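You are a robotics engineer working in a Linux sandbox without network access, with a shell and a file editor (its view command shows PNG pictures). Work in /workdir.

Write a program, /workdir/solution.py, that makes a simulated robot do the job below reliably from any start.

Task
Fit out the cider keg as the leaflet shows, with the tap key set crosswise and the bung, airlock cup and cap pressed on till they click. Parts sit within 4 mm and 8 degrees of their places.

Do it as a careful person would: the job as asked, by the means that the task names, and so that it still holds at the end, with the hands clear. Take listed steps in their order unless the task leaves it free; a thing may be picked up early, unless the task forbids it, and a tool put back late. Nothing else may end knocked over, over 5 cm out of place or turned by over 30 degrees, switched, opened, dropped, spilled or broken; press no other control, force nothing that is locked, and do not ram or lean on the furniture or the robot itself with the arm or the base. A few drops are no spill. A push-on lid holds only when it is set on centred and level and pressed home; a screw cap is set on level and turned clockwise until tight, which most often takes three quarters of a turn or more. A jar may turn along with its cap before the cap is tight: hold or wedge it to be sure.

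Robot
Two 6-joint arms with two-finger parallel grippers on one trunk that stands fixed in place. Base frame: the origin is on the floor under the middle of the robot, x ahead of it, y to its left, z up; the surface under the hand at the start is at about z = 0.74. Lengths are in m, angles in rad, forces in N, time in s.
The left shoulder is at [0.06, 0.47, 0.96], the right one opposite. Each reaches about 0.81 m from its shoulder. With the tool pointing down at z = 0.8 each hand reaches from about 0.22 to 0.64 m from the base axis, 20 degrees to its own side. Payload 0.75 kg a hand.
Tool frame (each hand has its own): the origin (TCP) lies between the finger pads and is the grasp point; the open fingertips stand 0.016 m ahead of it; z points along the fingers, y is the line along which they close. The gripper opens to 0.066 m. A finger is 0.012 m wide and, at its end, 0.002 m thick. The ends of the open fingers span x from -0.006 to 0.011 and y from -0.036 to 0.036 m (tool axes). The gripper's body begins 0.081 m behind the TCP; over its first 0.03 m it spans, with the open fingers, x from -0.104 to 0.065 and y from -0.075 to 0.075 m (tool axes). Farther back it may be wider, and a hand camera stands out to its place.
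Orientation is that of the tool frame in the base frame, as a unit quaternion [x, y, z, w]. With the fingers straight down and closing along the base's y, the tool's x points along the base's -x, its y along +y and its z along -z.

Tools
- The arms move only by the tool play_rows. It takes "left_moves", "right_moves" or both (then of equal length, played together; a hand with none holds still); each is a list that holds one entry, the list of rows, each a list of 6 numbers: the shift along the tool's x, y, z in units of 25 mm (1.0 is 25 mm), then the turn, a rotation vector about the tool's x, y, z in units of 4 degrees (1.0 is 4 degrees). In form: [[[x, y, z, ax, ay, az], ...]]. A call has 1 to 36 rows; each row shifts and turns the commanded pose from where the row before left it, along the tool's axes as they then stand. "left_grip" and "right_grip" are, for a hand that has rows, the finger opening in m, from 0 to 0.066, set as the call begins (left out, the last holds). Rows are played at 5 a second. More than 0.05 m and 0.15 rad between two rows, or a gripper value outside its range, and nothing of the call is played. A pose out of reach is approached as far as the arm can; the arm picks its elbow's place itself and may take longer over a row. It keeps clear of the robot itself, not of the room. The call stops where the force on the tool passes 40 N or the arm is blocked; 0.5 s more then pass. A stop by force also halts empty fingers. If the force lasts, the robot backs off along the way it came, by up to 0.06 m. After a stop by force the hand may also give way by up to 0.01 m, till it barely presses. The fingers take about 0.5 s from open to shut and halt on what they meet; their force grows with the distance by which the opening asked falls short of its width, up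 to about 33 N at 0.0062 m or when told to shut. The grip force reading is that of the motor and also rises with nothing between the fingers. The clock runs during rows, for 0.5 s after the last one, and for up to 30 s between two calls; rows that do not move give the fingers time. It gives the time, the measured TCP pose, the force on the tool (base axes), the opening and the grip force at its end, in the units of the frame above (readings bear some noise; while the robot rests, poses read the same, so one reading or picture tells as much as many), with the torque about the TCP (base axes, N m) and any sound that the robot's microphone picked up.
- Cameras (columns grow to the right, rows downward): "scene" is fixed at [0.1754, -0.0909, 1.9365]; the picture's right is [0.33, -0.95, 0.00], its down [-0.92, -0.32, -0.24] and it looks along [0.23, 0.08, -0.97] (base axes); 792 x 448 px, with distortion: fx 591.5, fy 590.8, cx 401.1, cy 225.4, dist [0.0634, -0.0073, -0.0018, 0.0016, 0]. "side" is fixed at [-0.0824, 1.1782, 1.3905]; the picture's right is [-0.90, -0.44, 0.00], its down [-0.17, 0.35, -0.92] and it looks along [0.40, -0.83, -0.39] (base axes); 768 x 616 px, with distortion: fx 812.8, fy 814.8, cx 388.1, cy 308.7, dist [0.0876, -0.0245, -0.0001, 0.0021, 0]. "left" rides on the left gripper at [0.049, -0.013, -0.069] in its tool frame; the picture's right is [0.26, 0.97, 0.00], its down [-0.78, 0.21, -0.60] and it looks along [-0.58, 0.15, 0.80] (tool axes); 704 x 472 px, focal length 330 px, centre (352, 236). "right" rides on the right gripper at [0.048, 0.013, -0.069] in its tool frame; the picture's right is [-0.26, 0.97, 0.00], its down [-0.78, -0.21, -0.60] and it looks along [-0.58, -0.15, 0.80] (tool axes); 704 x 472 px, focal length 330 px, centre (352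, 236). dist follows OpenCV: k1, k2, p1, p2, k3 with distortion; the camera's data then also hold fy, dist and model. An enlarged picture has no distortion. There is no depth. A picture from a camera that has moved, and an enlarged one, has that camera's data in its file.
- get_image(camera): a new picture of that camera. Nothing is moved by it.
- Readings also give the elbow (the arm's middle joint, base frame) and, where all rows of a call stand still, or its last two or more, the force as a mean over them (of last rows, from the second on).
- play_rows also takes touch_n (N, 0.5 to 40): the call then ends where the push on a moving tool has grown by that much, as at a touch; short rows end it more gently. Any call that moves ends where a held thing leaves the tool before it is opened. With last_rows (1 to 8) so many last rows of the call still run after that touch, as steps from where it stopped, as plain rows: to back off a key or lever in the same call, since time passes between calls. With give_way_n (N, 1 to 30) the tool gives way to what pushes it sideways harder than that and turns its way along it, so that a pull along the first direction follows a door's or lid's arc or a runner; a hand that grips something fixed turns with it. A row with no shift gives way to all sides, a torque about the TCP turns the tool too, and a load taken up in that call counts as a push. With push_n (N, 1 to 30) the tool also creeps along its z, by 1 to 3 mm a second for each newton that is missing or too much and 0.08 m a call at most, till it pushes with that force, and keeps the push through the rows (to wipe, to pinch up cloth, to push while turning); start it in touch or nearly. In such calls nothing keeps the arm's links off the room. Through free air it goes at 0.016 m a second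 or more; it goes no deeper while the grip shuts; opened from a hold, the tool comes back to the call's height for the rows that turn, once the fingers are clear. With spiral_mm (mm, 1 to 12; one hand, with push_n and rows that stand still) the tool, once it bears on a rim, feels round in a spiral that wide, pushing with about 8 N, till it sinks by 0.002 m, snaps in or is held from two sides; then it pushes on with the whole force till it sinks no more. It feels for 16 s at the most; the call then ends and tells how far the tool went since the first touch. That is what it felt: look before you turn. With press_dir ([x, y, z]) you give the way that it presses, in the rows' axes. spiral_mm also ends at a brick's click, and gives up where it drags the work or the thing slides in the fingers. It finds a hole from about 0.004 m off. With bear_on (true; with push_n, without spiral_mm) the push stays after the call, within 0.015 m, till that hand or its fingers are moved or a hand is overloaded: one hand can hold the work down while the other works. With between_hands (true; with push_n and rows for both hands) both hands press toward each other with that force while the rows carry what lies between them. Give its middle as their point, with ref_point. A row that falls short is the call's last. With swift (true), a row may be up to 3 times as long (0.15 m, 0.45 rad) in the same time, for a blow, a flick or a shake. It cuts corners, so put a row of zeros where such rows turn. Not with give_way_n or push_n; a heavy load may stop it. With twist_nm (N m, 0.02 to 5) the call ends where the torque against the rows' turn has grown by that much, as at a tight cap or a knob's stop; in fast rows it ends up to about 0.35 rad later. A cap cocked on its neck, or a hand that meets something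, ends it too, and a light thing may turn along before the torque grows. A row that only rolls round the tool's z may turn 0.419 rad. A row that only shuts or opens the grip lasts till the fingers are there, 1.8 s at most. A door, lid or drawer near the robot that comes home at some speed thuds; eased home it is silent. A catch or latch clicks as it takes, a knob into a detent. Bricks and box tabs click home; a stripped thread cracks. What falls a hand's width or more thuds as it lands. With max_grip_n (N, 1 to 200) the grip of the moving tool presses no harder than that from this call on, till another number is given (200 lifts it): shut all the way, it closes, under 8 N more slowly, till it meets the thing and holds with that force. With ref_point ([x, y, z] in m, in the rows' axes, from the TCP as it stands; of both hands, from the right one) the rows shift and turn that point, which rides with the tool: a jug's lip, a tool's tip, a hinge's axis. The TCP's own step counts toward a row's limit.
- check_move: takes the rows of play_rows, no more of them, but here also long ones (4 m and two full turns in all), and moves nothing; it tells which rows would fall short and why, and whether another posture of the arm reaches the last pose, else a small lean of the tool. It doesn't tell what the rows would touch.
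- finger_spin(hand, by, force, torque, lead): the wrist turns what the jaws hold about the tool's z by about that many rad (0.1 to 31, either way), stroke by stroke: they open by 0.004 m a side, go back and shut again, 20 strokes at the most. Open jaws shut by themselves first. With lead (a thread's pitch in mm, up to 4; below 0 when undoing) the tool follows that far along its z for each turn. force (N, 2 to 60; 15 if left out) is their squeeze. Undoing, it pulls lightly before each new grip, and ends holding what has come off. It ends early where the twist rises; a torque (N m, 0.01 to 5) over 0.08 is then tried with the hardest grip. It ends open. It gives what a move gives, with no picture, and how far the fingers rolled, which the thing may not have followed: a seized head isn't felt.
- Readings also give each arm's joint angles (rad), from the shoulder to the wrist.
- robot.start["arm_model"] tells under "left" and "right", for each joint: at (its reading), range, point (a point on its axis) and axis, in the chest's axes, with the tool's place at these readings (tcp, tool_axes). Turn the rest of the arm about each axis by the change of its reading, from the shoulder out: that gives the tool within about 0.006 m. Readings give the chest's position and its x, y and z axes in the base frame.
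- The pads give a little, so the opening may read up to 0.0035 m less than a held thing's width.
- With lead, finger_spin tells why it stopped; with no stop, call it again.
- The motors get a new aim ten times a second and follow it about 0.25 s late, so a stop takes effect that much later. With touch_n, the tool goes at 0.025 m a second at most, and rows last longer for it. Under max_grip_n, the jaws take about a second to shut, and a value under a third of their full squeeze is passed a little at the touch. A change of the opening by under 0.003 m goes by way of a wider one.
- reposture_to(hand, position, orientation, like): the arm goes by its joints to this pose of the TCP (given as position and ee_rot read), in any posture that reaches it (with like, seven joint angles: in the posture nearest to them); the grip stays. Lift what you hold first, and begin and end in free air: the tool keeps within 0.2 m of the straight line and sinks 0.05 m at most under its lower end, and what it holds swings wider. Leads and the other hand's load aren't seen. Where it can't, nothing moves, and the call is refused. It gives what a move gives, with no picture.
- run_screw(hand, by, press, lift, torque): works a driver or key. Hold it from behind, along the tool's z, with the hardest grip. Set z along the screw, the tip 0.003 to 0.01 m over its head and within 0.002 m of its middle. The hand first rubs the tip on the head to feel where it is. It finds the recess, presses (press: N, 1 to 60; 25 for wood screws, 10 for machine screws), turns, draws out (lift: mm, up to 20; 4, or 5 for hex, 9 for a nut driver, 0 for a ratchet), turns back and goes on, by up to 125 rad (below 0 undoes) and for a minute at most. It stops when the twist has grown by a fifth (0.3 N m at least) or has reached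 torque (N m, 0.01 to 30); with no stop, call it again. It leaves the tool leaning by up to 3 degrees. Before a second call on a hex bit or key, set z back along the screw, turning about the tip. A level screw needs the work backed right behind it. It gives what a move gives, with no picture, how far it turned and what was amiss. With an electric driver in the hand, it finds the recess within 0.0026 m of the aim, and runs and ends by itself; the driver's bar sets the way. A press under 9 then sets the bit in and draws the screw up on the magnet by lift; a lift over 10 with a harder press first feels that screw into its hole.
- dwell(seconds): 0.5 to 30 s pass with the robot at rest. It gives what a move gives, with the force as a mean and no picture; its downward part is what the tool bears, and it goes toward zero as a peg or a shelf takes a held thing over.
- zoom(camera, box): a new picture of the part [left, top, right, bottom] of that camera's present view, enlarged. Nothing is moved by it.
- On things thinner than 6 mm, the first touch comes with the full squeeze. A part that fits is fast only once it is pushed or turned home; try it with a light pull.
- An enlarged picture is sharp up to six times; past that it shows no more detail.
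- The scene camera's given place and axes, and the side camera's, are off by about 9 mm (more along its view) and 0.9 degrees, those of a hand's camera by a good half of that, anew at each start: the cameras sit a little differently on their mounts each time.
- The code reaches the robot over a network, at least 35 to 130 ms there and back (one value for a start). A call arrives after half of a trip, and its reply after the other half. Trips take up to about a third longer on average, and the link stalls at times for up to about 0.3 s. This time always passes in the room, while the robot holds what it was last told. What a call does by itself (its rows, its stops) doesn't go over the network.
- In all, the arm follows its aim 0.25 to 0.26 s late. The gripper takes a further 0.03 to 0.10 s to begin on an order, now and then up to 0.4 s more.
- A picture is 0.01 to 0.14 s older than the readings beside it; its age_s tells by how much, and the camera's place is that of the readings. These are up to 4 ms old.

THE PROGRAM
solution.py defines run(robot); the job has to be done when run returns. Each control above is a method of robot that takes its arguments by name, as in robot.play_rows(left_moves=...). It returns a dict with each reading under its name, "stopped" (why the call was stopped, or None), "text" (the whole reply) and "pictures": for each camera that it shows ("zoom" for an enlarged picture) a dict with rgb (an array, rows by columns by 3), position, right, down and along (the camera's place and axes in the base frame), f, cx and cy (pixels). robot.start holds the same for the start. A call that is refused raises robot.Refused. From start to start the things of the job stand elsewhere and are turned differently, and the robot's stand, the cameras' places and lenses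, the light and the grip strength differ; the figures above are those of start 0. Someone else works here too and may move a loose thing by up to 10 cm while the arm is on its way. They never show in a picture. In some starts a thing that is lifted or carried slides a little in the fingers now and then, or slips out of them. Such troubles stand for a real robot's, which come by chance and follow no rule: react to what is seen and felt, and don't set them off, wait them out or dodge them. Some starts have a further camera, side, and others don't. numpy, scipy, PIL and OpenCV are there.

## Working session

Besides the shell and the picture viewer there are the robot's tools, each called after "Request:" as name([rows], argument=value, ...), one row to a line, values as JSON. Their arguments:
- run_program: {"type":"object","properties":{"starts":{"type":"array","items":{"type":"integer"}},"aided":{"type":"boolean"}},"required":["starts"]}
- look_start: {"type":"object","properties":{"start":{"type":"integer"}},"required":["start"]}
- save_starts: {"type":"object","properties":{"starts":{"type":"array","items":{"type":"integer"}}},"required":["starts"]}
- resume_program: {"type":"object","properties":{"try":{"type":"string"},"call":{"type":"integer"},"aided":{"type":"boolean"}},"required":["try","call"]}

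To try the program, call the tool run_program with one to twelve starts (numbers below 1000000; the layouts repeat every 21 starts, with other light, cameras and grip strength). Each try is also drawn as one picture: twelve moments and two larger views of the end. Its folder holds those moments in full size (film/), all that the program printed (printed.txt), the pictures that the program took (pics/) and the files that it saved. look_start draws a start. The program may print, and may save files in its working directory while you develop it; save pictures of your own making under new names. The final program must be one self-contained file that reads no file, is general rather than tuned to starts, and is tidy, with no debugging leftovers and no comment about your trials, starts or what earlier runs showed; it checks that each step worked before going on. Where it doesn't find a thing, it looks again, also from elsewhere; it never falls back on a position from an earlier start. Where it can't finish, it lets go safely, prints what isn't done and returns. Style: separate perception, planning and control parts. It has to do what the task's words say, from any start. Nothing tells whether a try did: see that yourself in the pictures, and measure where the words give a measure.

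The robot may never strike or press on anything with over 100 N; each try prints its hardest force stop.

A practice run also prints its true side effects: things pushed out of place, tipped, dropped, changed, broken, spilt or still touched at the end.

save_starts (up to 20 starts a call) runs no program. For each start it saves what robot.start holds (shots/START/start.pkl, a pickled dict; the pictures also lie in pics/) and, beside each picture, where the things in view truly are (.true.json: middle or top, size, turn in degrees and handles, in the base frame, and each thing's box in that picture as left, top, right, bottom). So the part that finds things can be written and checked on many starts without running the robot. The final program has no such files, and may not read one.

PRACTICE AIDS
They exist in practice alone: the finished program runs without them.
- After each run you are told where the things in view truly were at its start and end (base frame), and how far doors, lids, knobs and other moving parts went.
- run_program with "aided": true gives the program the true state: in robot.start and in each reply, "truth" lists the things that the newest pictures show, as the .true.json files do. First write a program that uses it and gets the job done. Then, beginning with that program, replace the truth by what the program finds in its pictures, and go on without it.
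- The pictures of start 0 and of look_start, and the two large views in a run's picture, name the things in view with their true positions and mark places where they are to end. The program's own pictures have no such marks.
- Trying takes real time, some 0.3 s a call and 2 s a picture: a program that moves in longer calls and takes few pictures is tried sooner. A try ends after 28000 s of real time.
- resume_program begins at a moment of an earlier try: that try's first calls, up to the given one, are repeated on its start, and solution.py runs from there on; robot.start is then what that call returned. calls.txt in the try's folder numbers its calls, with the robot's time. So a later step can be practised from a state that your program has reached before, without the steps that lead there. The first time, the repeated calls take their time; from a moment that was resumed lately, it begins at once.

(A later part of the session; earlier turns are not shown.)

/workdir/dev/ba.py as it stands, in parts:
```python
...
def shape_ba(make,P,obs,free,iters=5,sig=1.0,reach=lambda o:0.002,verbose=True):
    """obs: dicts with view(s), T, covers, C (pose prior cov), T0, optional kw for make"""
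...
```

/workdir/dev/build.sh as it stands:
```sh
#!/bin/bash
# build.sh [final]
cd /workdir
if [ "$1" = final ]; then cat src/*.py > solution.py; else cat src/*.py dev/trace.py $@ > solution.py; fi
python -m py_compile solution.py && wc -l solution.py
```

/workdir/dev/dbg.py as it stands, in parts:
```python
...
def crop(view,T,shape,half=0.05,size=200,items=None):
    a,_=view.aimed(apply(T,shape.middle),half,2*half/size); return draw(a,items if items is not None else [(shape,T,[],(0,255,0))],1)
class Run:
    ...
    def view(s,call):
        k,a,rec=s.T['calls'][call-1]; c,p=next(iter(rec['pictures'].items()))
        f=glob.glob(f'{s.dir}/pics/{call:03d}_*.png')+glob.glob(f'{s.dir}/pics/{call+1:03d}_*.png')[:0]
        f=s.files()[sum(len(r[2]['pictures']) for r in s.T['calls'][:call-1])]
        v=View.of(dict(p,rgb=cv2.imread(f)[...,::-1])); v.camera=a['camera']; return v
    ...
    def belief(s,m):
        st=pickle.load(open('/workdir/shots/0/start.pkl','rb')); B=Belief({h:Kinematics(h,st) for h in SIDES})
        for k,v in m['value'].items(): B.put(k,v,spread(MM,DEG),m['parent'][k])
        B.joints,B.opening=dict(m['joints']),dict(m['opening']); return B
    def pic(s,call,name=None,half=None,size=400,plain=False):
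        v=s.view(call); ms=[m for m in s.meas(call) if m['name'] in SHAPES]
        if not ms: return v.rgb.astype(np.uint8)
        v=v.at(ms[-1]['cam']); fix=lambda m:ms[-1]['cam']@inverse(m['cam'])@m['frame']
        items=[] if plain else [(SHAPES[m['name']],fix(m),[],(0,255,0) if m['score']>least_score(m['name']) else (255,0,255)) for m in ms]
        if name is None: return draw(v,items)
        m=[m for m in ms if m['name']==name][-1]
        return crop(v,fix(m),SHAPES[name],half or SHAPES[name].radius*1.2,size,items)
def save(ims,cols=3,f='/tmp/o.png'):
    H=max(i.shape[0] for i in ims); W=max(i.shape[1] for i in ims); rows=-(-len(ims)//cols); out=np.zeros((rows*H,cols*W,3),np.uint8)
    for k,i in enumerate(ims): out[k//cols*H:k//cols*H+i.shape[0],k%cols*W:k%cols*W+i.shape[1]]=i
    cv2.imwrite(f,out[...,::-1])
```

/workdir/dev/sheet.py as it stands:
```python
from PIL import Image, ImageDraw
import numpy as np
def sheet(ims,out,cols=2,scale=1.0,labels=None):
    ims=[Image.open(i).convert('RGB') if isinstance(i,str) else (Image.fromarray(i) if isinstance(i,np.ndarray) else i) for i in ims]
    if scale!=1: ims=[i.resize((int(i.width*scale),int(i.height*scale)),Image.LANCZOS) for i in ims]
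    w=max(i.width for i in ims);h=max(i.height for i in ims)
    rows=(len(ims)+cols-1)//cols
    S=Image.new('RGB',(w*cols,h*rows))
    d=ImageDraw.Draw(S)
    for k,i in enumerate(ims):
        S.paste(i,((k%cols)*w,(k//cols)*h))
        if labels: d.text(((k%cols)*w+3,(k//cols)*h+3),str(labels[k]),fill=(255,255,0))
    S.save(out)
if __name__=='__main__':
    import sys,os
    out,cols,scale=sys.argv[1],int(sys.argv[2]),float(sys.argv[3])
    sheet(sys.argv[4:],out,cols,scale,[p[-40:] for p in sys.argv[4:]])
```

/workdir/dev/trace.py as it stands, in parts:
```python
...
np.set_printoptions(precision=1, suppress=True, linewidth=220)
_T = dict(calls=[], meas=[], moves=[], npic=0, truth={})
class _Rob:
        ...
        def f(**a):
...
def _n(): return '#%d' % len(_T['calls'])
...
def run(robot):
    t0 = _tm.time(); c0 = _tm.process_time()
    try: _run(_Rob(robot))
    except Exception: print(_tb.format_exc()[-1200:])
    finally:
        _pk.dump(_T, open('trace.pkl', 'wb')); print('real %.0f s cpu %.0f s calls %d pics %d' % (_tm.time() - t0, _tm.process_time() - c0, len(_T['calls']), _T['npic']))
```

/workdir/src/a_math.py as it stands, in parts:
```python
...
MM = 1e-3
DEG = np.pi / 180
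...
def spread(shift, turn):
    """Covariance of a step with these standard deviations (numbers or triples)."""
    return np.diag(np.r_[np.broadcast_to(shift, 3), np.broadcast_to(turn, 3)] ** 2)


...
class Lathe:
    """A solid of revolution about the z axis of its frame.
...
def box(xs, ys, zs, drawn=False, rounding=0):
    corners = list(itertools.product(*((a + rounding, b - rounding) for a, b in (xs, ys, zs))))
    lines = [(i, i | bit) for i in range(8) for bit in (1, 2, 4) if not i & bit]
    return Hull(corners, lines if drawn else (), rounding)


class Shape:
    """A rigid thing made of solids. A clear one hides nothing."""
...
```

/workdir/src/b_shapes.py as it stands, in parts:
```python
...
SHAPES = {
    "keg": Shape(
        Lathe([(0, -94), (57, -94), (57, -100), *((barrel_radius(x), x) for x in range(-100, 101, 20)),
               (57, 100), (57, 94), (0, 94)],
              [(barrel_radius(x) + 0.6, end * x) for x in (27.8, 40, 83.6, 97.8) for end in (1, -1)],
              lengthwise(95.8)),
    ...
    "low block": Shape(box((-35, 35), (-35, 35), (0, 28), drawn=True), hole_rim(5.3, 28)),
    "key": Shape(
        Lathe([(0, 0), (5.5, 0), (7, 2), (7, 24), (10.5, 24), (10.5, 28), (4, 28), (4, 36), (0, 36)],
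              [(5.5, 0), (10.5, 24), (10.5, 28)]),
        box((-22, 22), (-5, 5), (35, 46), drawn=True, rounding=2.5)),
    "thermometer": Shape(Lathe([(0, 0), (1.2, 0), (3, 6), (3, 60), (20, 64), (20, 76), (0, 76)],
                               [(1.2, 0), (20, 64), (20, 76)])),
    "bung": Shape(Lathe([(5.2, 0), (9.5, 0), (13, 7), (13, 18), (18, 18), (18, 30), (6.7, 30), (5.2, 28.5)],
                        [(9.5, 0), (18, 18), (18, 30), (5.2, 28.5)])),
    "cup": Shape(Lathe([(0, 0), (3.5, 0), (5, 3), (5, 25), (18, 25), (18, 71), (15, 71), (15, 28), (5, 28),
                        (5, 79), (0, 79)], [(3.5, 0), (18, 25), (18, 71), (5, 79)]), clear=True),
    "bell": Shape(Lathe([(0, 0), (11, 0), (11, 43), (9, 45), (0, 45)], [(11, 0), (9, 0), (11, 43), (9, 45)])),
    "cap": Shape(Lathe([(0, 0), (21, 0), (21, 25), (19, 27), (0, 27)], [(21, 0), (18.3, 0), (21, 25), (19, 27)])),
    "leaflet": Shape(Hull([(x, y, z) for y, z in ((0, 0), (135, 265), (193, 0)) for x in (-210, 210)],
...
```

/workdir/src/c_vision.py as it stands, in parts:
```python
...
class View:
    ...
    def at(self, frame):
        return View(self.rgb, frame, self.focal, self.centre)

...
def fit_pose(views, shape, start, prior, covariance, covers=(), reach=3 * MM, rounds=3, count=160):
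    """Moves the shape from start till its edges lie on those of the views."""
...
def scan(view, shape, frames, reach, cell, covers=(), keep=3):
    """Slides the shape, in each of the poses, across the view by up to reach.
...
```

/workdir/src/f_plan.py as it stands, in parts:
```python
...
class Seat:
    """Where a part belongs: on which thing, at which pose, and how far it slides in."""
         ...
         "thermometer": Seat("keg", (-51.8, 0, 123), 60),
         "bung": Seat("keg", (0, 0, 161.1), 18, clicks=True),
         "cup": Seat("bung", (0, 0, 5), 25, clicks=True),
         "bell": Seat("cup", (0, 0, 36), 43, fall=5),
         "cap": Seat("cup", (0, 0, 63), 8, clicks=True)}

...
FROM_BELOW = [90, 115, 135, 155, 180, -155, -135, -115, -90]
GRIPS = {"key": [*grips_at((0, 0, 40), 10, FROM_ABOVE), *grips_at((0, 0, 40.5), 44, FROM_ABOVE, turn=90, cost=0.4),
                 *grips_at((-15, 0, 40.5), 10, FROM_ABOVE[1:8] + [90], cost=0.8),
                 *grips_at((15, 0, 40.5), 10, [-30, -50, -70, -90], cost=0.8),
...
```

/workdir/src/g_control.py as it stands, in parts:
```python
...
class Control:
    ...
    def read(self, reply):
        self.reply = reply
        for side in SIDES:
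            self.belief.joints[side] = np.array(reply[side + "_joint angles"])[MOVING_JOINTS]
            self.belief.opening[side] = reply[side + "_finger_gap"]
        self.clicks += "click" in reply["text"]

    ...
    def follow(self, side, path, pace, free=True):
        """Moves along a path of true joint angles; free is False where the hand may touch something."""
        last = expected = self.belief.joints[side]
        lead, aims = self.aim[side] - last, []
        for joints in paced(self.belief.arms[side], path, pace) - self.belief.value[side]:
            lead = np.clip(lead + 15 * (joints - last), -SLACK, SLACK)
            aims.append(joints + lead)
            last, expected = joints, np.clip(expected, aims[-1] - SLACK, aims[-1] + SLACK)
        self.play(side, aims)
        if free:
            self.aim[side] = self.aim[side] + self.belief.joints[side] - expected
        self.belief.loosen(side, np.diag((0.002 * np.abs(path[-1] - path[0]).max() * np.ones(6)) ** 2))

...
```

Request:
run_program(starts=[0])

```text
start 0: the program ran to its end; ended at 279 s after 109 calls; force stops 0; side effects: none; picture: runs/012_start0/film.png
truly, at the start (base frame, m): oak keg middle [0.424, 0.105, 0.831], turned -160.0 degrees; tap key middle [0.545, 0.334, 0.811], turned -112.0 degrees; dial thermometer middle [0.291, 0.416, 0.778], turned -178.0 degrees; airlock bell middle [0.446, -0.281, 0.763], turned 42.0 degrees; bored bung middle [0.403, 0.336, 0.755], turned -109.0 degrees; airlock cup middle [0.323, -0.269, 0.779], turned -42.0 degrees; airlock cap middle [0.434, -0.351, 0.753], turned -129.0 degrees; low fitting block middle [0.54, -0.2, 0.754], turned -90.0 degrees; tall fitting block middle [0.557, 0.364, 0.776], turned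 -112.0 degrees
truly, at the end (base frame, m): oak keg middle [0.424, 0.105, 0.831], turned -160.0 degrees; tap key middle [0.545, 0.334, 0.811], turned -112.0 degrees; dial thermometer middle [0.308, 0.504, 0.778], turned -179.0 degrees; airlock bell middle [0.446, -0.281, 0.763], turned 42.0 degrees; bored bung middle [0.403, 0.336, 0.755], turned -109.0 degrees; airlock cup middle [0.323, -0.269, 0.779], turned -42.0 degrees; airlock cap middle [0.434, -0.351, 0.753], turned -129.0 degrees; low fitting block middle [0.54, -0.2, 0.754], turned -90.0 degrees; leaflet middle [0.769, -0.317, 0.873], turned -94.0 degrees
81 n113 d[4.8 1.8 2.8][-0.2 -1.1 -1.1] sd[3.2 3.7 1.8]
   #71 move l 59mm short[-1.3 0.9 -1.7][-0.3 0.6 0.5] F[-5.9 5.4 1.1]
   #72 see l/bung 0.88 n104 d[1.8 -0.1 -0.7][-0.1 0.1 0.6] sd[1.7 1.7 1.4]
   #73 move l 411mm short[2.3 1.6 -0.8][0.4 0.5 -0.4] F[1.8 0.7 -4.0]
   #74 move r 390mm short[-1.1 -0.1 1.6][0.1 -0.6 0.3] F[0.7 -0.1 3.6]
   #75 see r/cup 0.56 n146 d[2.1 -1.1 0.4][0.5 0.2 -0.2] sd[3.7 2.8 5.3]
   #76 move r 141mm short[-0.4 -0.5 2.5][-0.3 0.3 -0.1] F[-8.9 1.1 2.7]
   #77 see r/cup 0.60 n140 d[-1.3 -0.5 4.9][0.3 0.6 0.4] sd[3.5 2.7 3.2]
   #79 move r 171mm short[-0.2 -0.1 1.2][0.5 -0.1 0.1] F[-9.2 -11.2 2.4]
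   #80 see r/cup 0.60 n142 d[-0.2 -0.1 -3.7][-0.1 0.1 0.1] sd[5.3 5.4 4.8]
   #81 move r 106mm short[-1.4 -4.7 -24.2][-4.2 0.4 0.3] F[-0.3 1.9 3.0]
   #82 see r/cup 0.53 n143 d[-0.6 2.2 0.3][0.3 -0.0 0.0] sd[1.4 2.7 1.3]
   #84 move r 132mm short[1.8 4.5 0.9][0.6 -0.5 0.1] F[-7.2 -5.1 0.4]
   #85 see r/cup 0.59 n146 d[-0.2 0.9 -0.2][0.4 -0.1 0.1] sd[6.6 5.8 4.3]
   #86 move r 93mm short[-0.7 -1.5 -0.1][-0.0 -0.1 -0.3] F[1.7 1.4 3.5]
   #87 see r/bell 0.79 n118 d[2.0 -1.1 -2.4][0.0 -0.3 -4.3] sd[2.1 2.0 4.6]
   #89 move r 128mm short[-0.2 0.9 1.3][0.3 0.3 -0.1] F[-5.8 -10.1 3.4]
   #90 see r/bell 0.88 n93 d[1.1 0.5 -1.5][-0.0 -0.7 4.3] sd[3.2 4.7 3.8]
   #91 move r 117mm short[1.1 0.9 1.1][-0.1 -0.5 0.3] F[-14.6 -8.6 0.7]
   #92 see r/bell 0.84 n112 d[-0.2 0.3 0.5][-0.2 0.4 1.3] sd[1.6 1.7 1.6]
   #93 move r 108mm short[0.6 -1.2 -1.8][0.1 0.7 -0.8] F[-5.9 -4.0 2.6]
   #94 see r/bell 0.85 n111 d[-0.2 1.0 0.6][-0.0 -0.3 -0.1] sd[3.2 2.3 2.1]
   #96 move r 148mm short[-0.7 3.3 2.7][-0.3 -0.4 0.6] F[-10.0 -0.3 3.0]
   #97 see r/bell 0.92 n97 d[-0.6 0.3 -0.3][0.3 0.3 -0.5] sd[4.7 4.3 4.4]
   #98 move r 89mm short[-0.3 -1.8 -1.7][0.3 0.2 -0.2] F[9.5 1.3 -1.1]
   #99 see r/cap 0.81 n145 d[1.4 0.1 1.5][0.2 -0.4 -0.3] sd[2.4 1.7 5.1]
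   #100 move r 100mm short[-0.1 -0.5 1.8][-0.2 0.3 0.1] F[-3.5 2.4 3.2]
   #101 see r/cap 0.91 n109 d[-0.1 1.4 0.3][-0.2 0.2 0.1] sd[1.7 1.3 1.2]
   #103 move r 204mm short[1.6 0.8 -2.4][0.4 -0.5 -0.1] F[-8.5 -8.3 2.5]
   #104 see r/cap 0.89 n74 d[0.7 -2.5 -0.6][-0.0 0.1 -0.2] sd[5.1 5.7 4.8]
   #105 move r 92mm short[-0.8 -0.6 1.0][-0.1 0.3 -0.3] F[-5.7 -3.0 3.0]
   #106 see r/cap 0.81 n136 d[1.5 1.9 0.2][0.0 -0.2 0.2] sd[2.9 1.8 1.8]
   #108 move r 100mm short[1.5 0.4 1.9][-0.6 -0.3 0.3] F[-14.2 -2.9 1.7]
   #109 see r/cap 0.85 n133 d[-2.2 0.3 0.9][0.0 0.3 0.1] sd[4.6 4.6 4.1]
real 172 s cpu 12 s calls 109 pics 53
```

```bash
cd /workdir; sed -n 14,70p runs/012_start0/printed.txt | cut -c1-110
```

```text
   #13 see s/key 0.63 n56 d[-0.8 -0.9 -0.5][0.1 -0.6 -1.1] sd[1.0 1.1 1.8]
#13 t=9 CALIBRATE left
   #14 see l/left fingers 0.99 n46 d[-8.6 -2.2 -3.3][0.4 0.1 -0.1] sd[4.0 4.0 4.0]
   #15 move l 520mm short[0.6 -1.8 6.6][-0.4 -0.8 -0.2] F[-8.9 8.7 -4.4]
   #16 see l/keg 0.90 n138 d[1.3 -1.0 -1.1][1.2 -0.6 -2.3] sd[24.7 25.4 6.4]
   #17 move l 168mm short[0.4 -1.4 -5.1][0.7 0.9 0.3] F[6.2 -4.0 4.2]
   #18 see l/keg 0.93 n155 d[-0.2 0.5 -0.5][0.1 -0.0 0.1] sd[2.1 2.1 3.0]
   #19 move l 146mm short[1.3 -0.4 7.3][-0.6 -0.9 -0.1] F[-7.9 7.5 -3.1]
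   #20 see l/keg 0.89 n148 d[0.1 -0.5 0.1][0.0 -0.1 0.1] sd[1.4 1.4 1.3]
   #21 move l 117mm short[1.1 -0.2 -1.0][0.4 -0.1 0.3] F[0.4 -0.4 -4.6]
   #22 see l/keg 0.90 n171 d[0.5 1.0 0.0][0.1 0.0 0.0] sd[1.7 1.7 1.1]
   #23 move l 112mm short[-1.6 -0.0 0.1][-0.1 -0.0 -0.2] F[0.2 -1.3 2.8]
   #24 see l/keg 0.90 n131 d[0.5 0.1 0.3][0.0 -0.0 0.1] sd[1.4 1.3 1.1]
   #25 move l 482mm short[3.0 1.4 -0.3][0.0 0.6 0.1] F[5.8 4.6 3.0]
#25 t=36 CALIBRATE right
   #26 see r/right fingers 0.98 n44 d[2.3 -2.6 -0.3][0.0 -0.2 -0.3] sd[4.0 4.0 4.0]
   #27 move r 630mm short[0.0 0.4 6.1][0.9 -0.7 0.2] F[-5.6 -9.4 -3.1]
   #28 see r/keg 0.87 n160 d[-12.5 5.9 0.4][1.5 2.0 -0.7] sd[25.6 21.4 13.0]
   #29 move r 93mm short[-0.2 -0.2 0.9][-0.0 -0.2 -0.2] F[-6.2 -13.5 -3.2]
   #30 see r/keg 0.84 n162 d[-0.2 -1.3 -1.3][0.0 0.3 0.2] sd[2.0 2.3 2.2]
   #31 move r 161mm short[-1.2 1.1 -0.2][-0.6 -0.2 0.3] F[9.0 9.8 2.9]
   #32 see r/keg 0.86 n181 d[1.1 1.5 1.3][0.3 -0.2 0.0] sd[3.7 3.5 3.5]
   #33 move r 86mm short[1.3 -0.9 -2.4][-0.1 -0.1 -0.2] F[9.1 8.6 0.4]
   #34 see r/keg 0.88 n143 d[0.2 -0.0 0.2][0.0 0.0 0.0] sd[2.0 1.9 1.7]
   #35 move r 91mm short[0.4 0.5 2.9][0.3 0.6 -0.1] F[-9.9 -13.8 -8.4]
   #36 see r/keg 0.90 n174 d[-0.3 -0.0 -0.4][-0.0 0.0 0.1] sd[2.2 2.2 1.8]
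   #37 move r 635mm short[2.9 1.0 0.2][-0.7 0.6 -0.1] F[6.2 -4.8 2.9]
   #38 move l 450mm short[-0.2 -0.8 4.7][0.0 -0.8 0.2] F[-9.2 4.2 0.6]
   #39 see l/key 0.59 n55 d[2.0 2.4 -1.9][-0.5 -0.2 0.6] sd[3.0 2.9 2.5]
   #40 move l 89mm short[-3.3 1.2 -2.2][0.1 0.3 -0.1] F[-5.0 2.9 4.4]
   #41 see l/key 0.65 n56 d[-1.9 -4.6 -4.8][0.3 0.9 -0.7] sd[2.7 3.5 3.1]
   #43 move l 168mm short[-0.0 -2.7 -0.8][0.4 0.4 0.0] F[-5.9 -0.8 2.2]
   #44 see l/key 0.59 n78 d[-3.5 -4.8 11.8][-1.0 -0.6 -1.6] sd[5.3 6.0 5.7]
   #45 move l 105mm short[2.1 3.1 1.1][-0.5 -0.5 -0.2] F[-7.1 0.4 4.2]
   #46 see l/key 0.64 n61 d[0.0 -0.2 -1.1][-0.1 0.2 0.1] sd[3.5 2.9 2.7]
   #48 move l 122mm short[0.7 -0.8 2.3][0.1 -0.4 0.2] F[-2.7 1.6 1.8]
   #49 see l/key 0.48 n52 d[-19.3 9.0 -1.4][1.6 3.4 1.1] sd[5.6 6.9 6.5]
   #50 move l 312mm short[-3.7 1.2 -5.3][0.5 1.7 -0.2] F[7.0 -2.1 -1.1]
   #51 see l/thermometer 0.07 n94 d[-16.6 -7.6 -6.9][-0.2 2.6 -2.4] sd[6.2 5.5 6.6]
   #52 move l 154mm short[2.7 -0.5 6.1][0.0 -1.0 -0.2] F[-7.4 -4.0 4.6]
   #53 see l/thermometer 0.21 n93 d[-0.6 -0.6 -0.0][-0.2 -0.2 -0.2] sd[5.9 5.3 7.0]
   #55 move l 156mm short[1.7 -1.8 1.4][-0.5 -0.0 0.4] F[-7.4 4.2 2.2]
   #56 see l/thermometer 0.19 n95 d[-2.8 11.5 25.0][2.5 0.6 -4.7] sd[7.3 7.1 7.5]
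   #58 move l 71mm short[-1.5 1.2 -2.3][0.2 0.5 -0.4] F[8.0 -1.9 -2.3]
   #59 see l/thermometer 0.07 n96 d[-10.7 6.4 2.1][0.9 1.5 -1.4] sd[10.8 7.6 7.6]
   #60 move l 86mm short[-0.9 -1.7 -1.1][-0.4 0.3 0.4] F[5.7 4.0 -2.6]
   #61 see l/thermometer 0.08 n89 d[39.1 14.1 34.5][1.6 -6.2 -5.4] sd[9.7 9.3 7.3]
   #62 move l 173mm short[3.3 0.9 3.3][0.1 -0.8 0.1] F[-7.1 1.7 1.5]
   #63 see l/bung 0.89 n99 d[0.7 1.4 0.1][0.1 -0.1 -4.4] sd[13.6 9.1 10.3]
   #64 move l 86mm short[-1.0 0.2 0.9][0.5 0.0 -0.3] F[-7.0 -2.7 3.9]
   #65 see l/bung 0.75 n114 d[0.8 -0.0 -0.7][-1.8 0.3 2.7] sd[4.9 2.0 5.3]
   #67 move l 150mm short[-0.0 1.1 -0.2][0.1 0.0 0.3] F[-3.3 4.6 4.5]
   #68 see l/bung 0.75 n116 d[-1.8 0.6 -1.2][0.9 -0.5 0.3] sd[5.0 8.5 4.6]
   #69 move l 135mm short[2.2 -1.9 2.0][-0.4 -0.6 -0.4] F[-9.5 3.7 1.2]
   #70 see l/bung 0.81 n113 d[4.8 1.8 2.8][-0.2 -1.1 -1.1] sd[3.2 3.7 1.8]
   #71 move l 59mm short[-1.3 0.9 -1.7][-0.3 0.6 0.5] F[-5.9 5.4 1.1]
   #72 see l/bung 0.88 n104 d[1.8 -0.1 -0.7][-0.1 0.1 0.6] sd[1.7 1.7 1.4]
```

```bash
cd /workdir; cat dev/ba.py; sed -i 's/np.diag((0.002 \* np.abs(path\[-1\] - path\[0\]).max() \* np.ones(6)) \*\* 2)/np.eye(6) * (0.0006 * min(np.abs(path[-1] - path[0]).max(), 1)) ** 2/' src/g_control.py
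cat > /tmp/b.py <<'EOF'
exec(open('/workdir/dev/dbg.py').read())
R=Run('012_start0')
ims=[]
for n in ('key','bung','cup'):
    cs=[m['call'] for m in R.T['meas'] if m['name']==n and m['camera']!='scene']
    ims+=[R.pic(c,n,size=330,plain=True,half=SHAPES[n].radius*1.0) for c in cs]
save(ims,5)
EOF
python /tmp/b.py
```

```text
from scipy.spatial import cKDTree
def shape_ba(make,P,obs,free,iters=5,sig=1.0,reach=lambda o:0.002,verbose=True):
    """obs: dicts with view(s), T, covers, C (pose prior cov), T0, optional kw for make"""
    P=dict(P); P0=dict(P)
    for it in range(iters):
        cache={}
        def get(k,kw):
            key=(k,tuple(sorted(kw.items())))
            if key not in cache: cache[key]=make(P if k is None else {**P,k:P[k]+1e-3},**kw)
            return cache[key]
        H=np.diag([1/(sig[k] if isinstance(sig,dict) else sig)**2 for k in free]); g=H@np.array([P0[k]-P[k] for k in free]); rms=[]
        for o in obs:
            views=o['views']; kws=o.get('kws',[{}]*len(views))
            for rep in range(2):
                A=np.linalg.inv(o['C']); a=A@step_between(o['T'],o['T0']); B=np.zeros((6,len(free))); Hh=0; gg=0
                for v,kw in zip(views,kws):
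                    S=get(None,kw); px=v.pixel_size(apply(o['T'],S.middle))
                    step=max(min(S.radius,0.5*v.size[1]*px)*12/300,2.5*px)
                    m=EdgeMatch(v,S,o['T'],o['covers'],reach(o),300)
                    if len(m.points)<5: continue
                    blur=max(0.8,reach(o)/px*0.5*0.6**it)
                    r,w,J=m.residuals(o['T'],blur); w=w/(blur**2+.5)*0.3
                    A=A+(J.T*w)@J; a=a+(J.T*w)@r
                    if rep==0: continue
                    eye=apply(inverse(o['T']),v.eye); Jp=np.zeros((len(r),len(free)))
                    for i,k in enumerate(free):
                        Q,_=get(k,kw).edges(eye,step); d,j=cKDTree(Q).query(m.points)
                        dd=(Q[j]-m.points)*(d<2e-5)[:,None]/1e-3
                        Jp[:,i]=np.sum((dd@o['T'][:3,:3].T)*J[:,:3],1)
                    B+=(J.T*w)@Jp; Hh=Hh+(Jp.T*w)@Jp; gg=gg+(Jp.T*w)@r; rms.append(np.sqrt((w*r*r).sum()/w.sum()))
                Ai=np.linalg.inv(A)
                if rep==0: o['T']=nudged(o['T'],Ai@a)
                else: o['_']=(Ai,a,B); H=H+Hh-B.T@Ai@B; g=g+gg-B.T@Ai@a
        d=np.linalg.solve(H,g)
        for k,x in zip(free,d): P[k]+=x
        for o in obs: Ai,a,B=o['_']; o['T']=nudged(o['T'],Ai@(a-B@d))
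        if verbose: print(it,'rms %.3f'%np.mean(rms),'max step %.2f'%np.abs(d).max())
    sd=np.sqrt(np.diag(np.linalg.inv(H)))
    print(', '.join('%s=%.2f(%.2f)'%(k,P[k],s) for k,s in zip(free,sd)))
    return P
def fingers0(gap): return Shape(*[Hull([(x,s*(gap/2/MM+y),z) for x,y,z in [(-6,0,16),(6,0,16),(-6,2,16),(6,2,16),(-28,0,-48),(28,0,-48),(-28,22,-48),(28,22,-48),(-20,0,-75),(20,0,-75),(-20,22,-75),(20,22,-75)]]) for s in(1,-1)])
```

View /tmp/o.png

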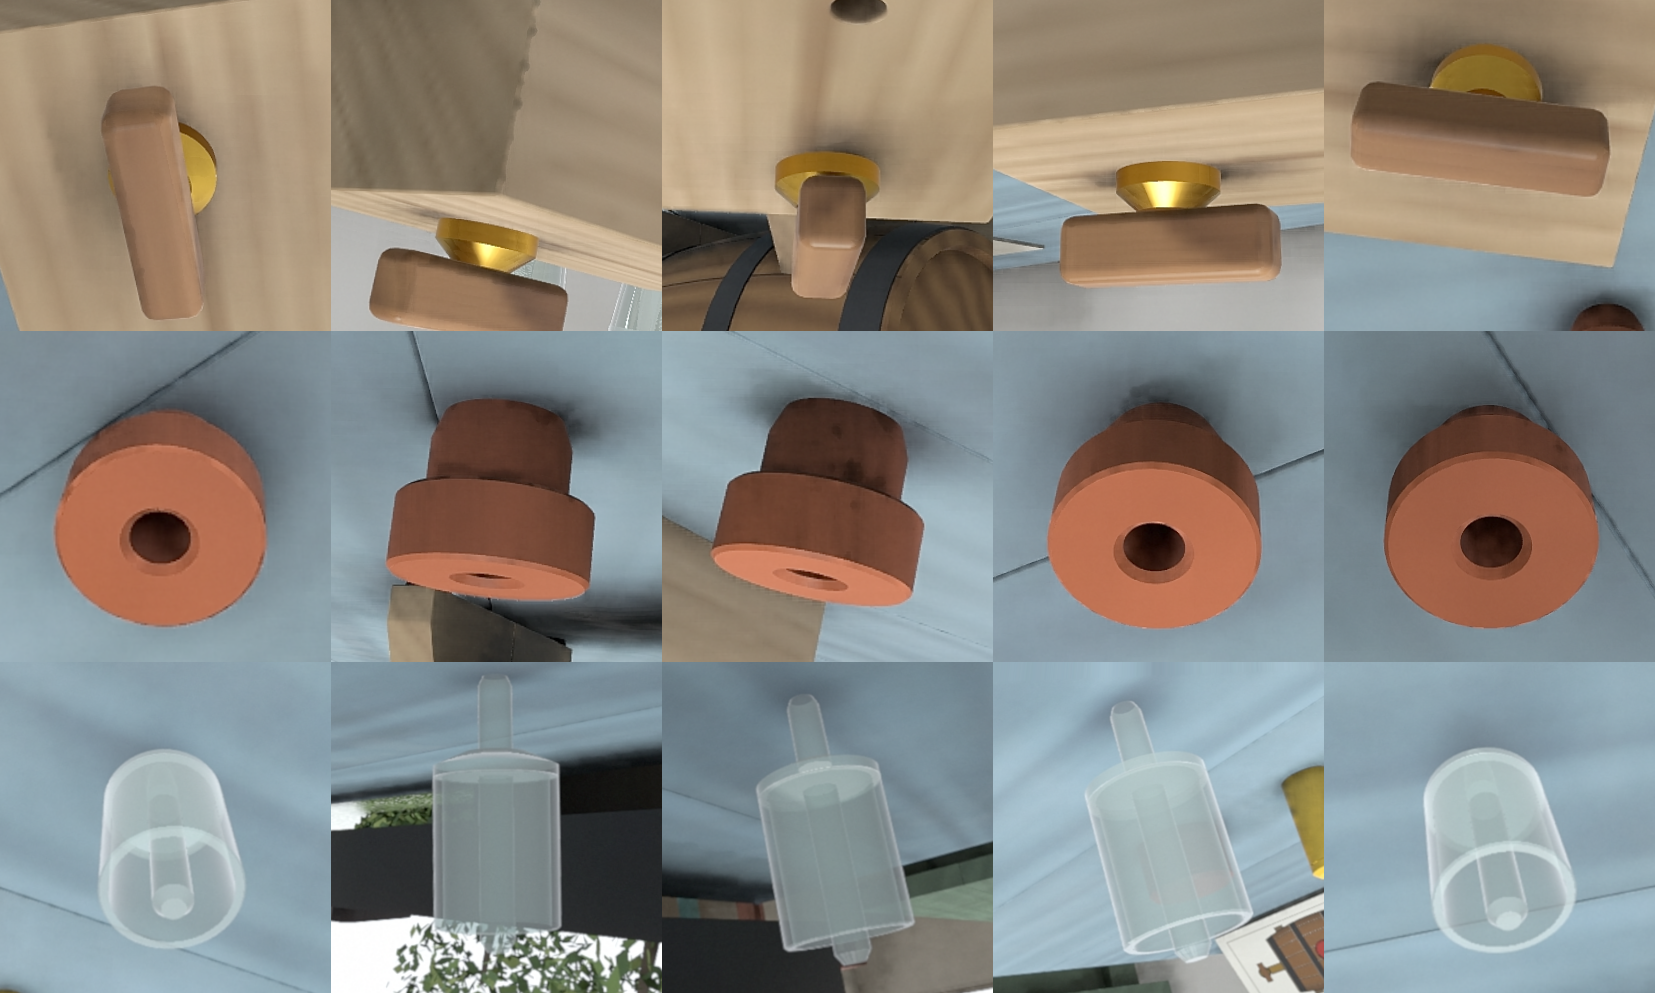

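```bash
cd /workdir; cat > /tmp/b.py <<'EOF'
exec(open('/workdir/dev/dbg.py').read()); exec(open('/workdir/dev/ba.py').read())
R=Run('012_start0')
def mk_key(P): return Shape(Lathe([(0,0),(5.5,0),(7,2),(7,24),(P['rc'],24),(P['rc'],P['zc']),(P['rn'],P['z0']),(0,P['z0'])],[(P['rc'],24),(P['rc'],P['zc'])]),box((-22,22),(-P['hw'],P['hw']),(P['z0'],46),drawn=True,rounding=P['rr']))
def mk_bung(P): return Shape(Lathe([(5.2,0),(P['r0'],0),(P['r1'],P['z1']),(P['r1'],P['zf']),(18,P['zf']),(18,30-P['c']),(18-P['c'],30),(P['rb']+P['cb'],30),(P['rb'],30-P['cb'])],[(P['r0'],0),(18,P['zf']),(18,30-P['c']),(P['rb'],30-P['cb'])]))
def mk_cup(P): return Shape(Lathe([(0,0),(P['r0'],0),(P['rs'],P['z1']),(P['rs'],P['z2']),(18,P['z3']),(18,P['zr']),(P['ri'],P['zr']),(P['ri'],P['z4']),(P['rt'],P['z4']),(P['rt'],P['z5']),(P['r5'],79),(0,79)],[(P['r0'],0),(18,P['z3']),(18,P['zr']),(P['ri'],P['zr']),(P['r5'],79)]),clear=True)
def mk_bell(P): return Shape(Lathe([(0,0),(11,0),(11,P['z']),(P['r'],45),(0,45)],[(11,0),(11,P['z']),(P['r'],45)]))
def mk_cap(P): return Shape(Lathe([(0,0),(21,0),(21,P['z']),(P['r'],27),(0,27)],[(21,0),(21,P['z']),(P['r'],27)]))
J={'key':(mk_key,dict(rc=10,zc=28,rn=5,z0=34,hw=5.5,rr=2.5)),'bung':(mk_bung,dict(r0=10,r1=13,z1=6,zf=18,c=1,rb=5.2,cb=1.5)),
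'cup':(mk_cup,dict(r0=3.5,rs=5,z1=3,z2=22,z3=26,zr=71,ri=16,z4=29,rt=5,z5=75,r5=3)),'bell':(mk_bell,dict(z=43,r=9)),'cap':(mk_cap,dict(z=25,r=19))}
ims=[]
for n in sys.argv[1:]:
    mk,P=J[n]; obs=[]
    for m in [m for m in R.T['meas'] if m['name']==n and m['camera']!='scene']:
        v=R.view(m['call']).at(m['cam']); B=R.belief(m); S=mk(P); T=m['expected']
        best=max((fit_pose([v],S,f,T,spread(8*MM,1.5*DEG),[],2.5*MM,4) for f in [m['frame']]+[f for _,f in scan(v,S,[T],20*MM,0.4*MM)]),key=lambda f:f.score)
        cov=[]
        if n=='key': cov=[(Shape(box((-20,20),(-20,20),(-5,24))),best.frame,-0.3*MM)]
        obs.append(dict(views=[v],T=best.frame,T0=T,C=spread(8*MM,1.5*DEG),covers=cov))
    P=shape_ba(mk,P,obs,list(P),iters=6,sig=1.5,reach=lambda o:1.5*MM,verbose=False)
    S=mk(P); print(n,[round(fit_pose(o['views'],S,o['T'],o['T0'],o['C'],o['covers'],1.5*MM).score,2) for o in obs])
    ims+=[crop(o['views'][0],o['T'],S,S.radius,330,[(S,o['T'],o['covers'],(0,255,0))]) for o in obs]
save(ims,5)
EOF
python /tmp/b.py key bung cup bell cap
```

```text
rc=10.49(0.09), zc=28.11(0.08), rn=4.46(0.34), z0=34.28(0.08), hw=5.95(0.08), rr=1.65(0.26)
key [np.float64(0.81), np.float64(0.85), np.float64(0.83), np.float64(0.8), np.float64(0.85)]
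r0=11.20(0.10), r1=13.01(0.10), z1=4.97(0.45), zf=16.77(0.14), c=0.77(0.15), rb=5.23(0.05), cb=1.47(0.16)
bung [np.float64(0.94), np.float64(0.95), np.float64(0.95), np.float64(0.95), np.float64(0.97)]
r0=3.47(0.15), rs=4.87(0.08), z1=2.54(0.92), z2=22.84(0.39), z3=25.99(0.12), zr=71.81(0.11), ri=15.55(0.08), z4=29.00(1.50), rt=4.86(0.05), z5=75.21(0.64), r5=3.13(0.14)
cup [np.float64(0.57), np.float64(0.58), np.float64(0.68), np.float64(0.62), np.float64(0.63)]
z=42.92(0.06), r=8.87(0.05)
bell [np.float64(0.81), np.float64(0.91), np.float64(0.86), np.float64(0.86), np.float64(0.92)]
z=24.86(0.05), r=19.09(0.04)
cap [np.float64(0.83), np.float64(0.91), np.float64(0.59), np.float64(0.81), np.float64(0.84)]
```

View /tmp/o.png

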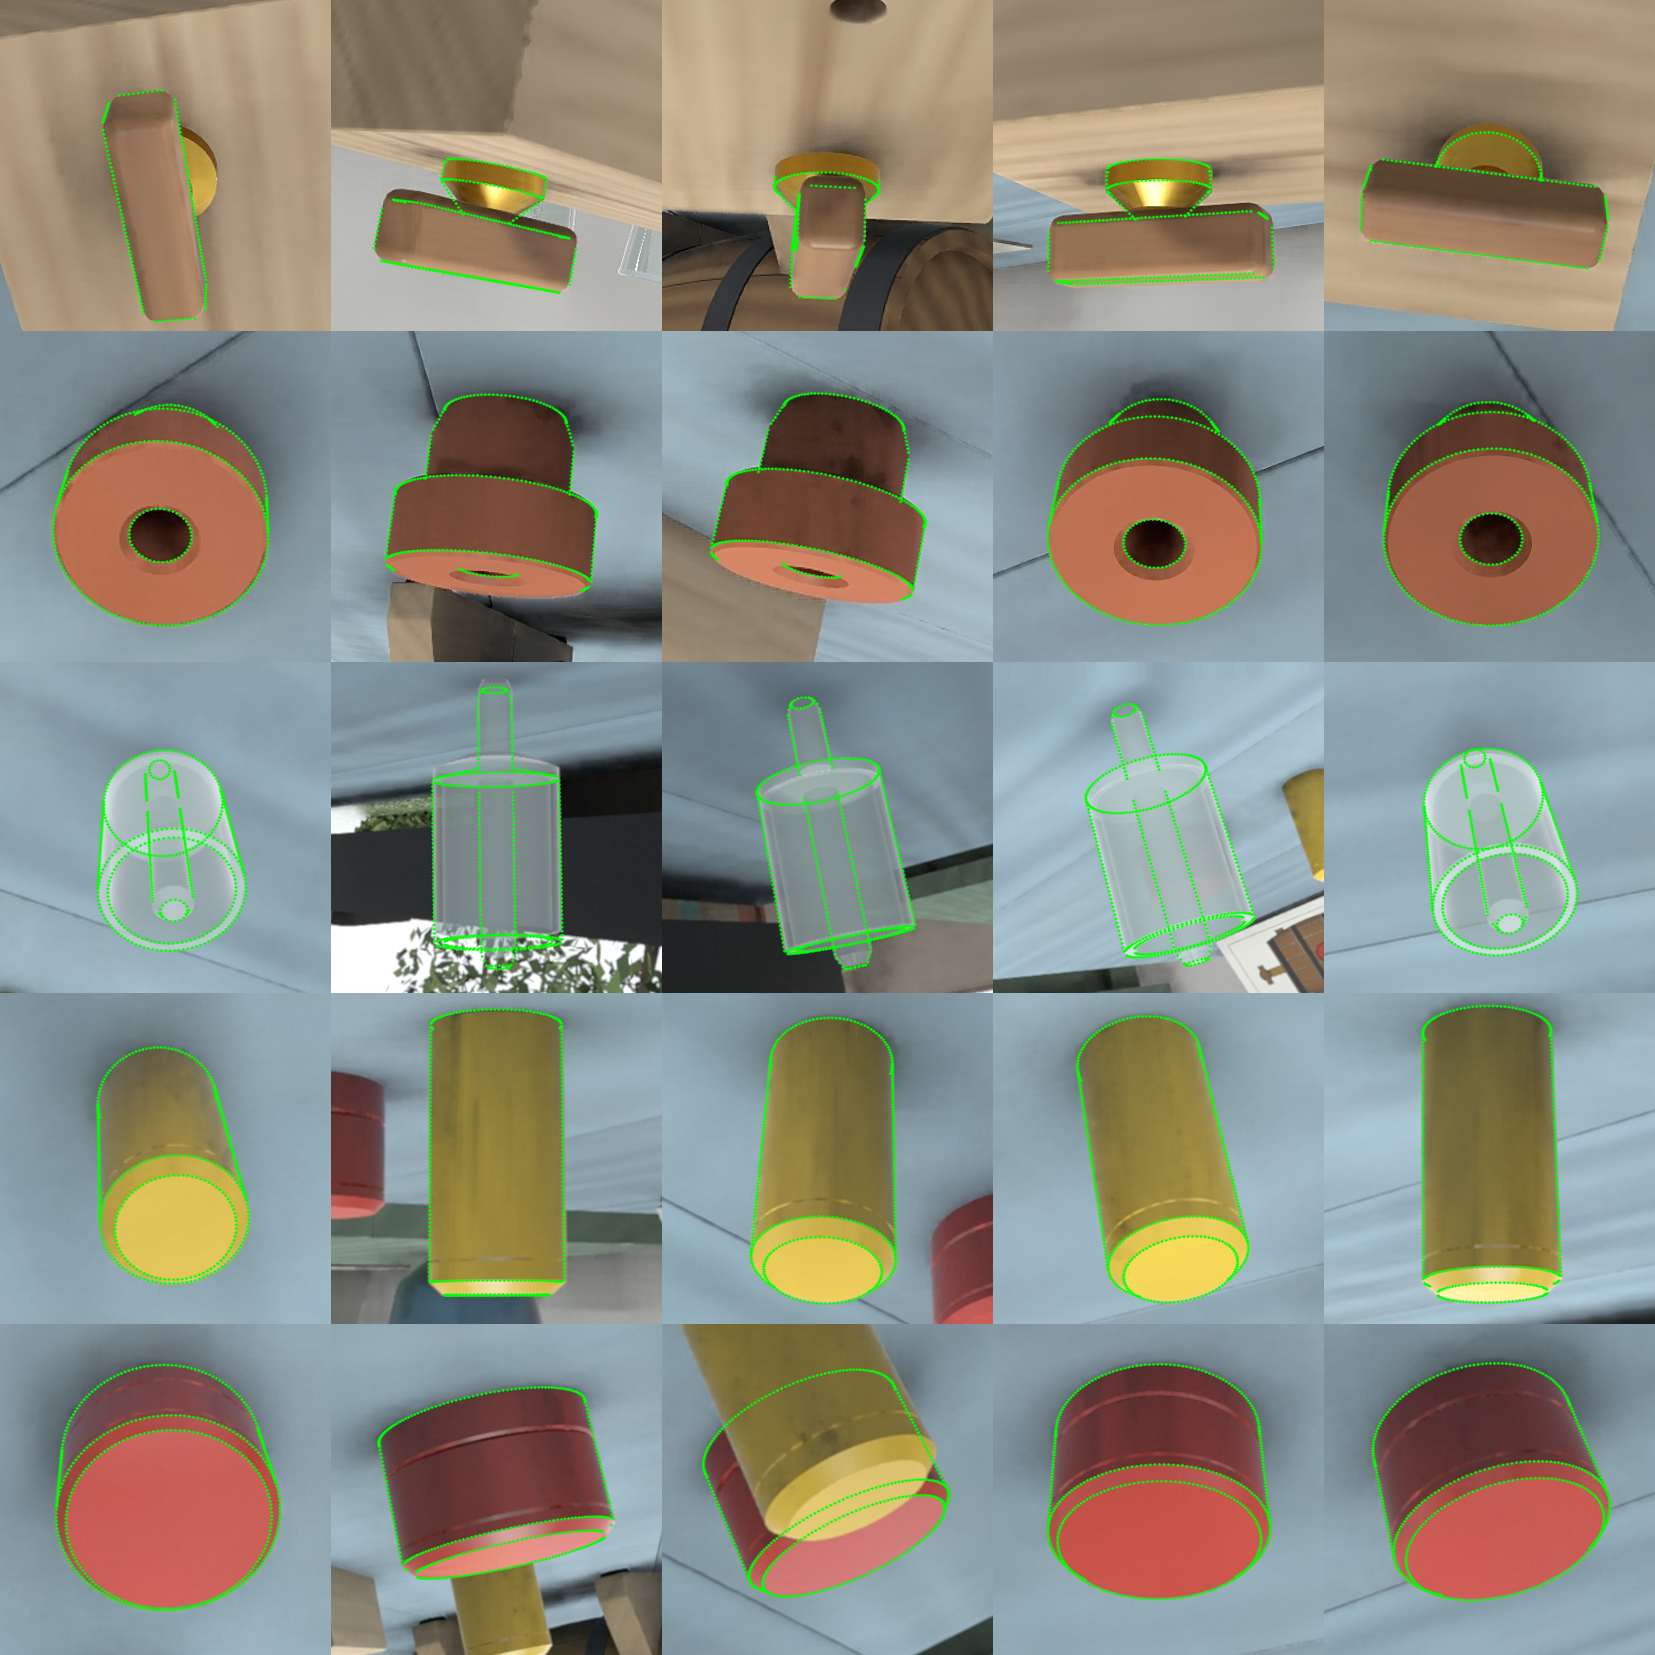

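```bash
cd /workdir; python - <<'EOF'
p='/workdir/src/b_shapes.py'; s=open(p).read()
a=s.index('    "key": Shape('); b=s.index('    "bell": Shape(')
s=s[:a]+'''    "key": Shape(
        Lathe([(0, 0), (5.5, 0), (7, 2), (7, 24), (10.5, 24), (10.5, 28), (4.5, 34), (0, 34)],
              [(5.5, 0), (10.5, 24), (10.5, 28)]),
        box((-22, 22), (-6, 6), (34, 46), drawn=True, rounding=2)),
    "thermometer": Shape(Lathe([(0, 0), (1.2, 0), (3, 6), (3, 60), (20, 64), (20, 76), (0, 76)],
                               [(1.2, 0), (20, 64), (20, 76)])),
    "bung": Shape(Lathe([(5.2, 0), (11.2, 0), (13, 5), (13, 17), (18, 17), (18, 29.2), (17.2, 30), (6.7, 30),
                         (5.2, 28.5)], [(11.2, 0), (18, 17), (18, 29.2), (5.2, 28.5)])),
    "cup": Shape(Lathe([(0, 0), (3.4, 0), (4.9, 3), (4.9, 23), (18, 26), (18, 72), (15.5, 72), (15.5, 29), (4.9, 29),
                        (4.9, 75), (3.1, 79), (0, 79)], [(3.4, 0), (18, 26), (18, 72), (15.5, 72), (3.1, 79)]),
                 clear=True),
'''+s[b:]
open(p,'w').write(s)
p='/workdir/src/f_plan.py'; s=open(p).read()
s=s.replace('(0, 0, 161.1), 18,','(0, 0, 162.1), 17,').replace('Seat("bung", (0, 0, 5), 25,','Seat("bung", (0, 0, 7), 23,').replace('(0, 0, 36), 43, fall=5','(0, 0, 39), 40, fall=5').replace('(0, 0, 63), 8,','(0, 0, 64), 8,')
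s=s.replace('(0, 0, 40), 10,','(0, 0, 40), 12,').replace('40.5), 10,','40), 12,').replace('(0, 0, 40.5), 44','(0, 0, 40), 44')
open(p,'w').write(s)
p='/workdir/dev/trace.py'; s=open(p).read()
s=s.replace("_T = dict(","_out = open('log.txt', 'w'); _print = print\ndef print(*a, loud=False, **k):\n    _print(*a, file=_out, flush=True)\n    if loud: _print(*a)\n_T = dict(")
s=s.replace("print(_tb.format_exc()[-1200:])","print(_n(), _tb.format_exc()[-300:], loud=True); print(_tb.format_exc())").replace("len(_T['calls']), _T['npic']))","len(_T['calls']), _T['npic']), loud=True)")
open(p,'w').write(s)
EOF
dev/build.sh
```

```text
1636 solution.py
```

Request:
run_program(starts=[0])

```text
start 0: the program ran to its end; ended at 161 s after 101 calls; force stops 0; side effects: ck dial is still touched; picture: runs/013_start0/film.png
truly, at the start (base frame, m): oak keg middle [0.424, 0.105, 0.831], turned -160.0 degrees; tap key middle [0.545, 0.334, 0.811], turned -112.0 degrees; dial thermometer middle [0.291, 0.416, 0.778], turned -178.0 degrees; airlock bell middle [0.446, -0.281, 0.763], turned 42.0 degrees; bored bung middle [0.403, 0.336, 0.755], turned -109.0 degrees; airlock cup middle [0.323, -0.269, 0.779], turned -42.0 degrees; airlock cap middle [0.434, -0.351, 0.753], turned -129.0 degrees; low fitting block middle [0.54, -0.2, 0.754], turned -90.0 degrees; tall fitting block middle [0.557, 0.364, 0.776], turned -112.0 degrees
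truly, at the end (base frame, m): oak keg middle [0.513, 0.12, 0.831], turned -162.0 degrees; tap key middle [0.308, 0.07, 0.763], turned -67.0 degrees; dial thermometer middle [0.502, 0.134, 0.978], turned -13.0 degrees; airlock bell middle [0.446, -0.281, 0.763], turned 42.0 degrees; bored bung middle [0.403, 0.336, 0.755], turned -109.0 degrees; airlock cup middle [0.323, -0.269, 0.779], turned -42.0 degrees; airlock cap middle [0.434, -0.351, 0.753], turned -129.0 degrees; tall fitting block middle [0.557, 0.364, 0.776], turned -112.0 degrees; low fitting block middle [0.54, -0.2, 0.754], turned -90.0 degrees
#101  tool(seat.depth + above), 1.5 * MM if above > 5 * MM else 0.6 * MM)
    ~~~~~~~~~~~~~~^^^^^^^^^^^^^^^^^^^^^^^^^^^^^^^^^^^^^^^^^^^^^^^^^^^^^^^^^^^^^^^^^^^^^^^^^^
  File "solution.py", line 1394, in settle
    raise Setback(f"the {side} hand is held up")
<run_path>.Setback: the right hand is held up

real 131 s cpu 11 s calls 101 pics 39
```

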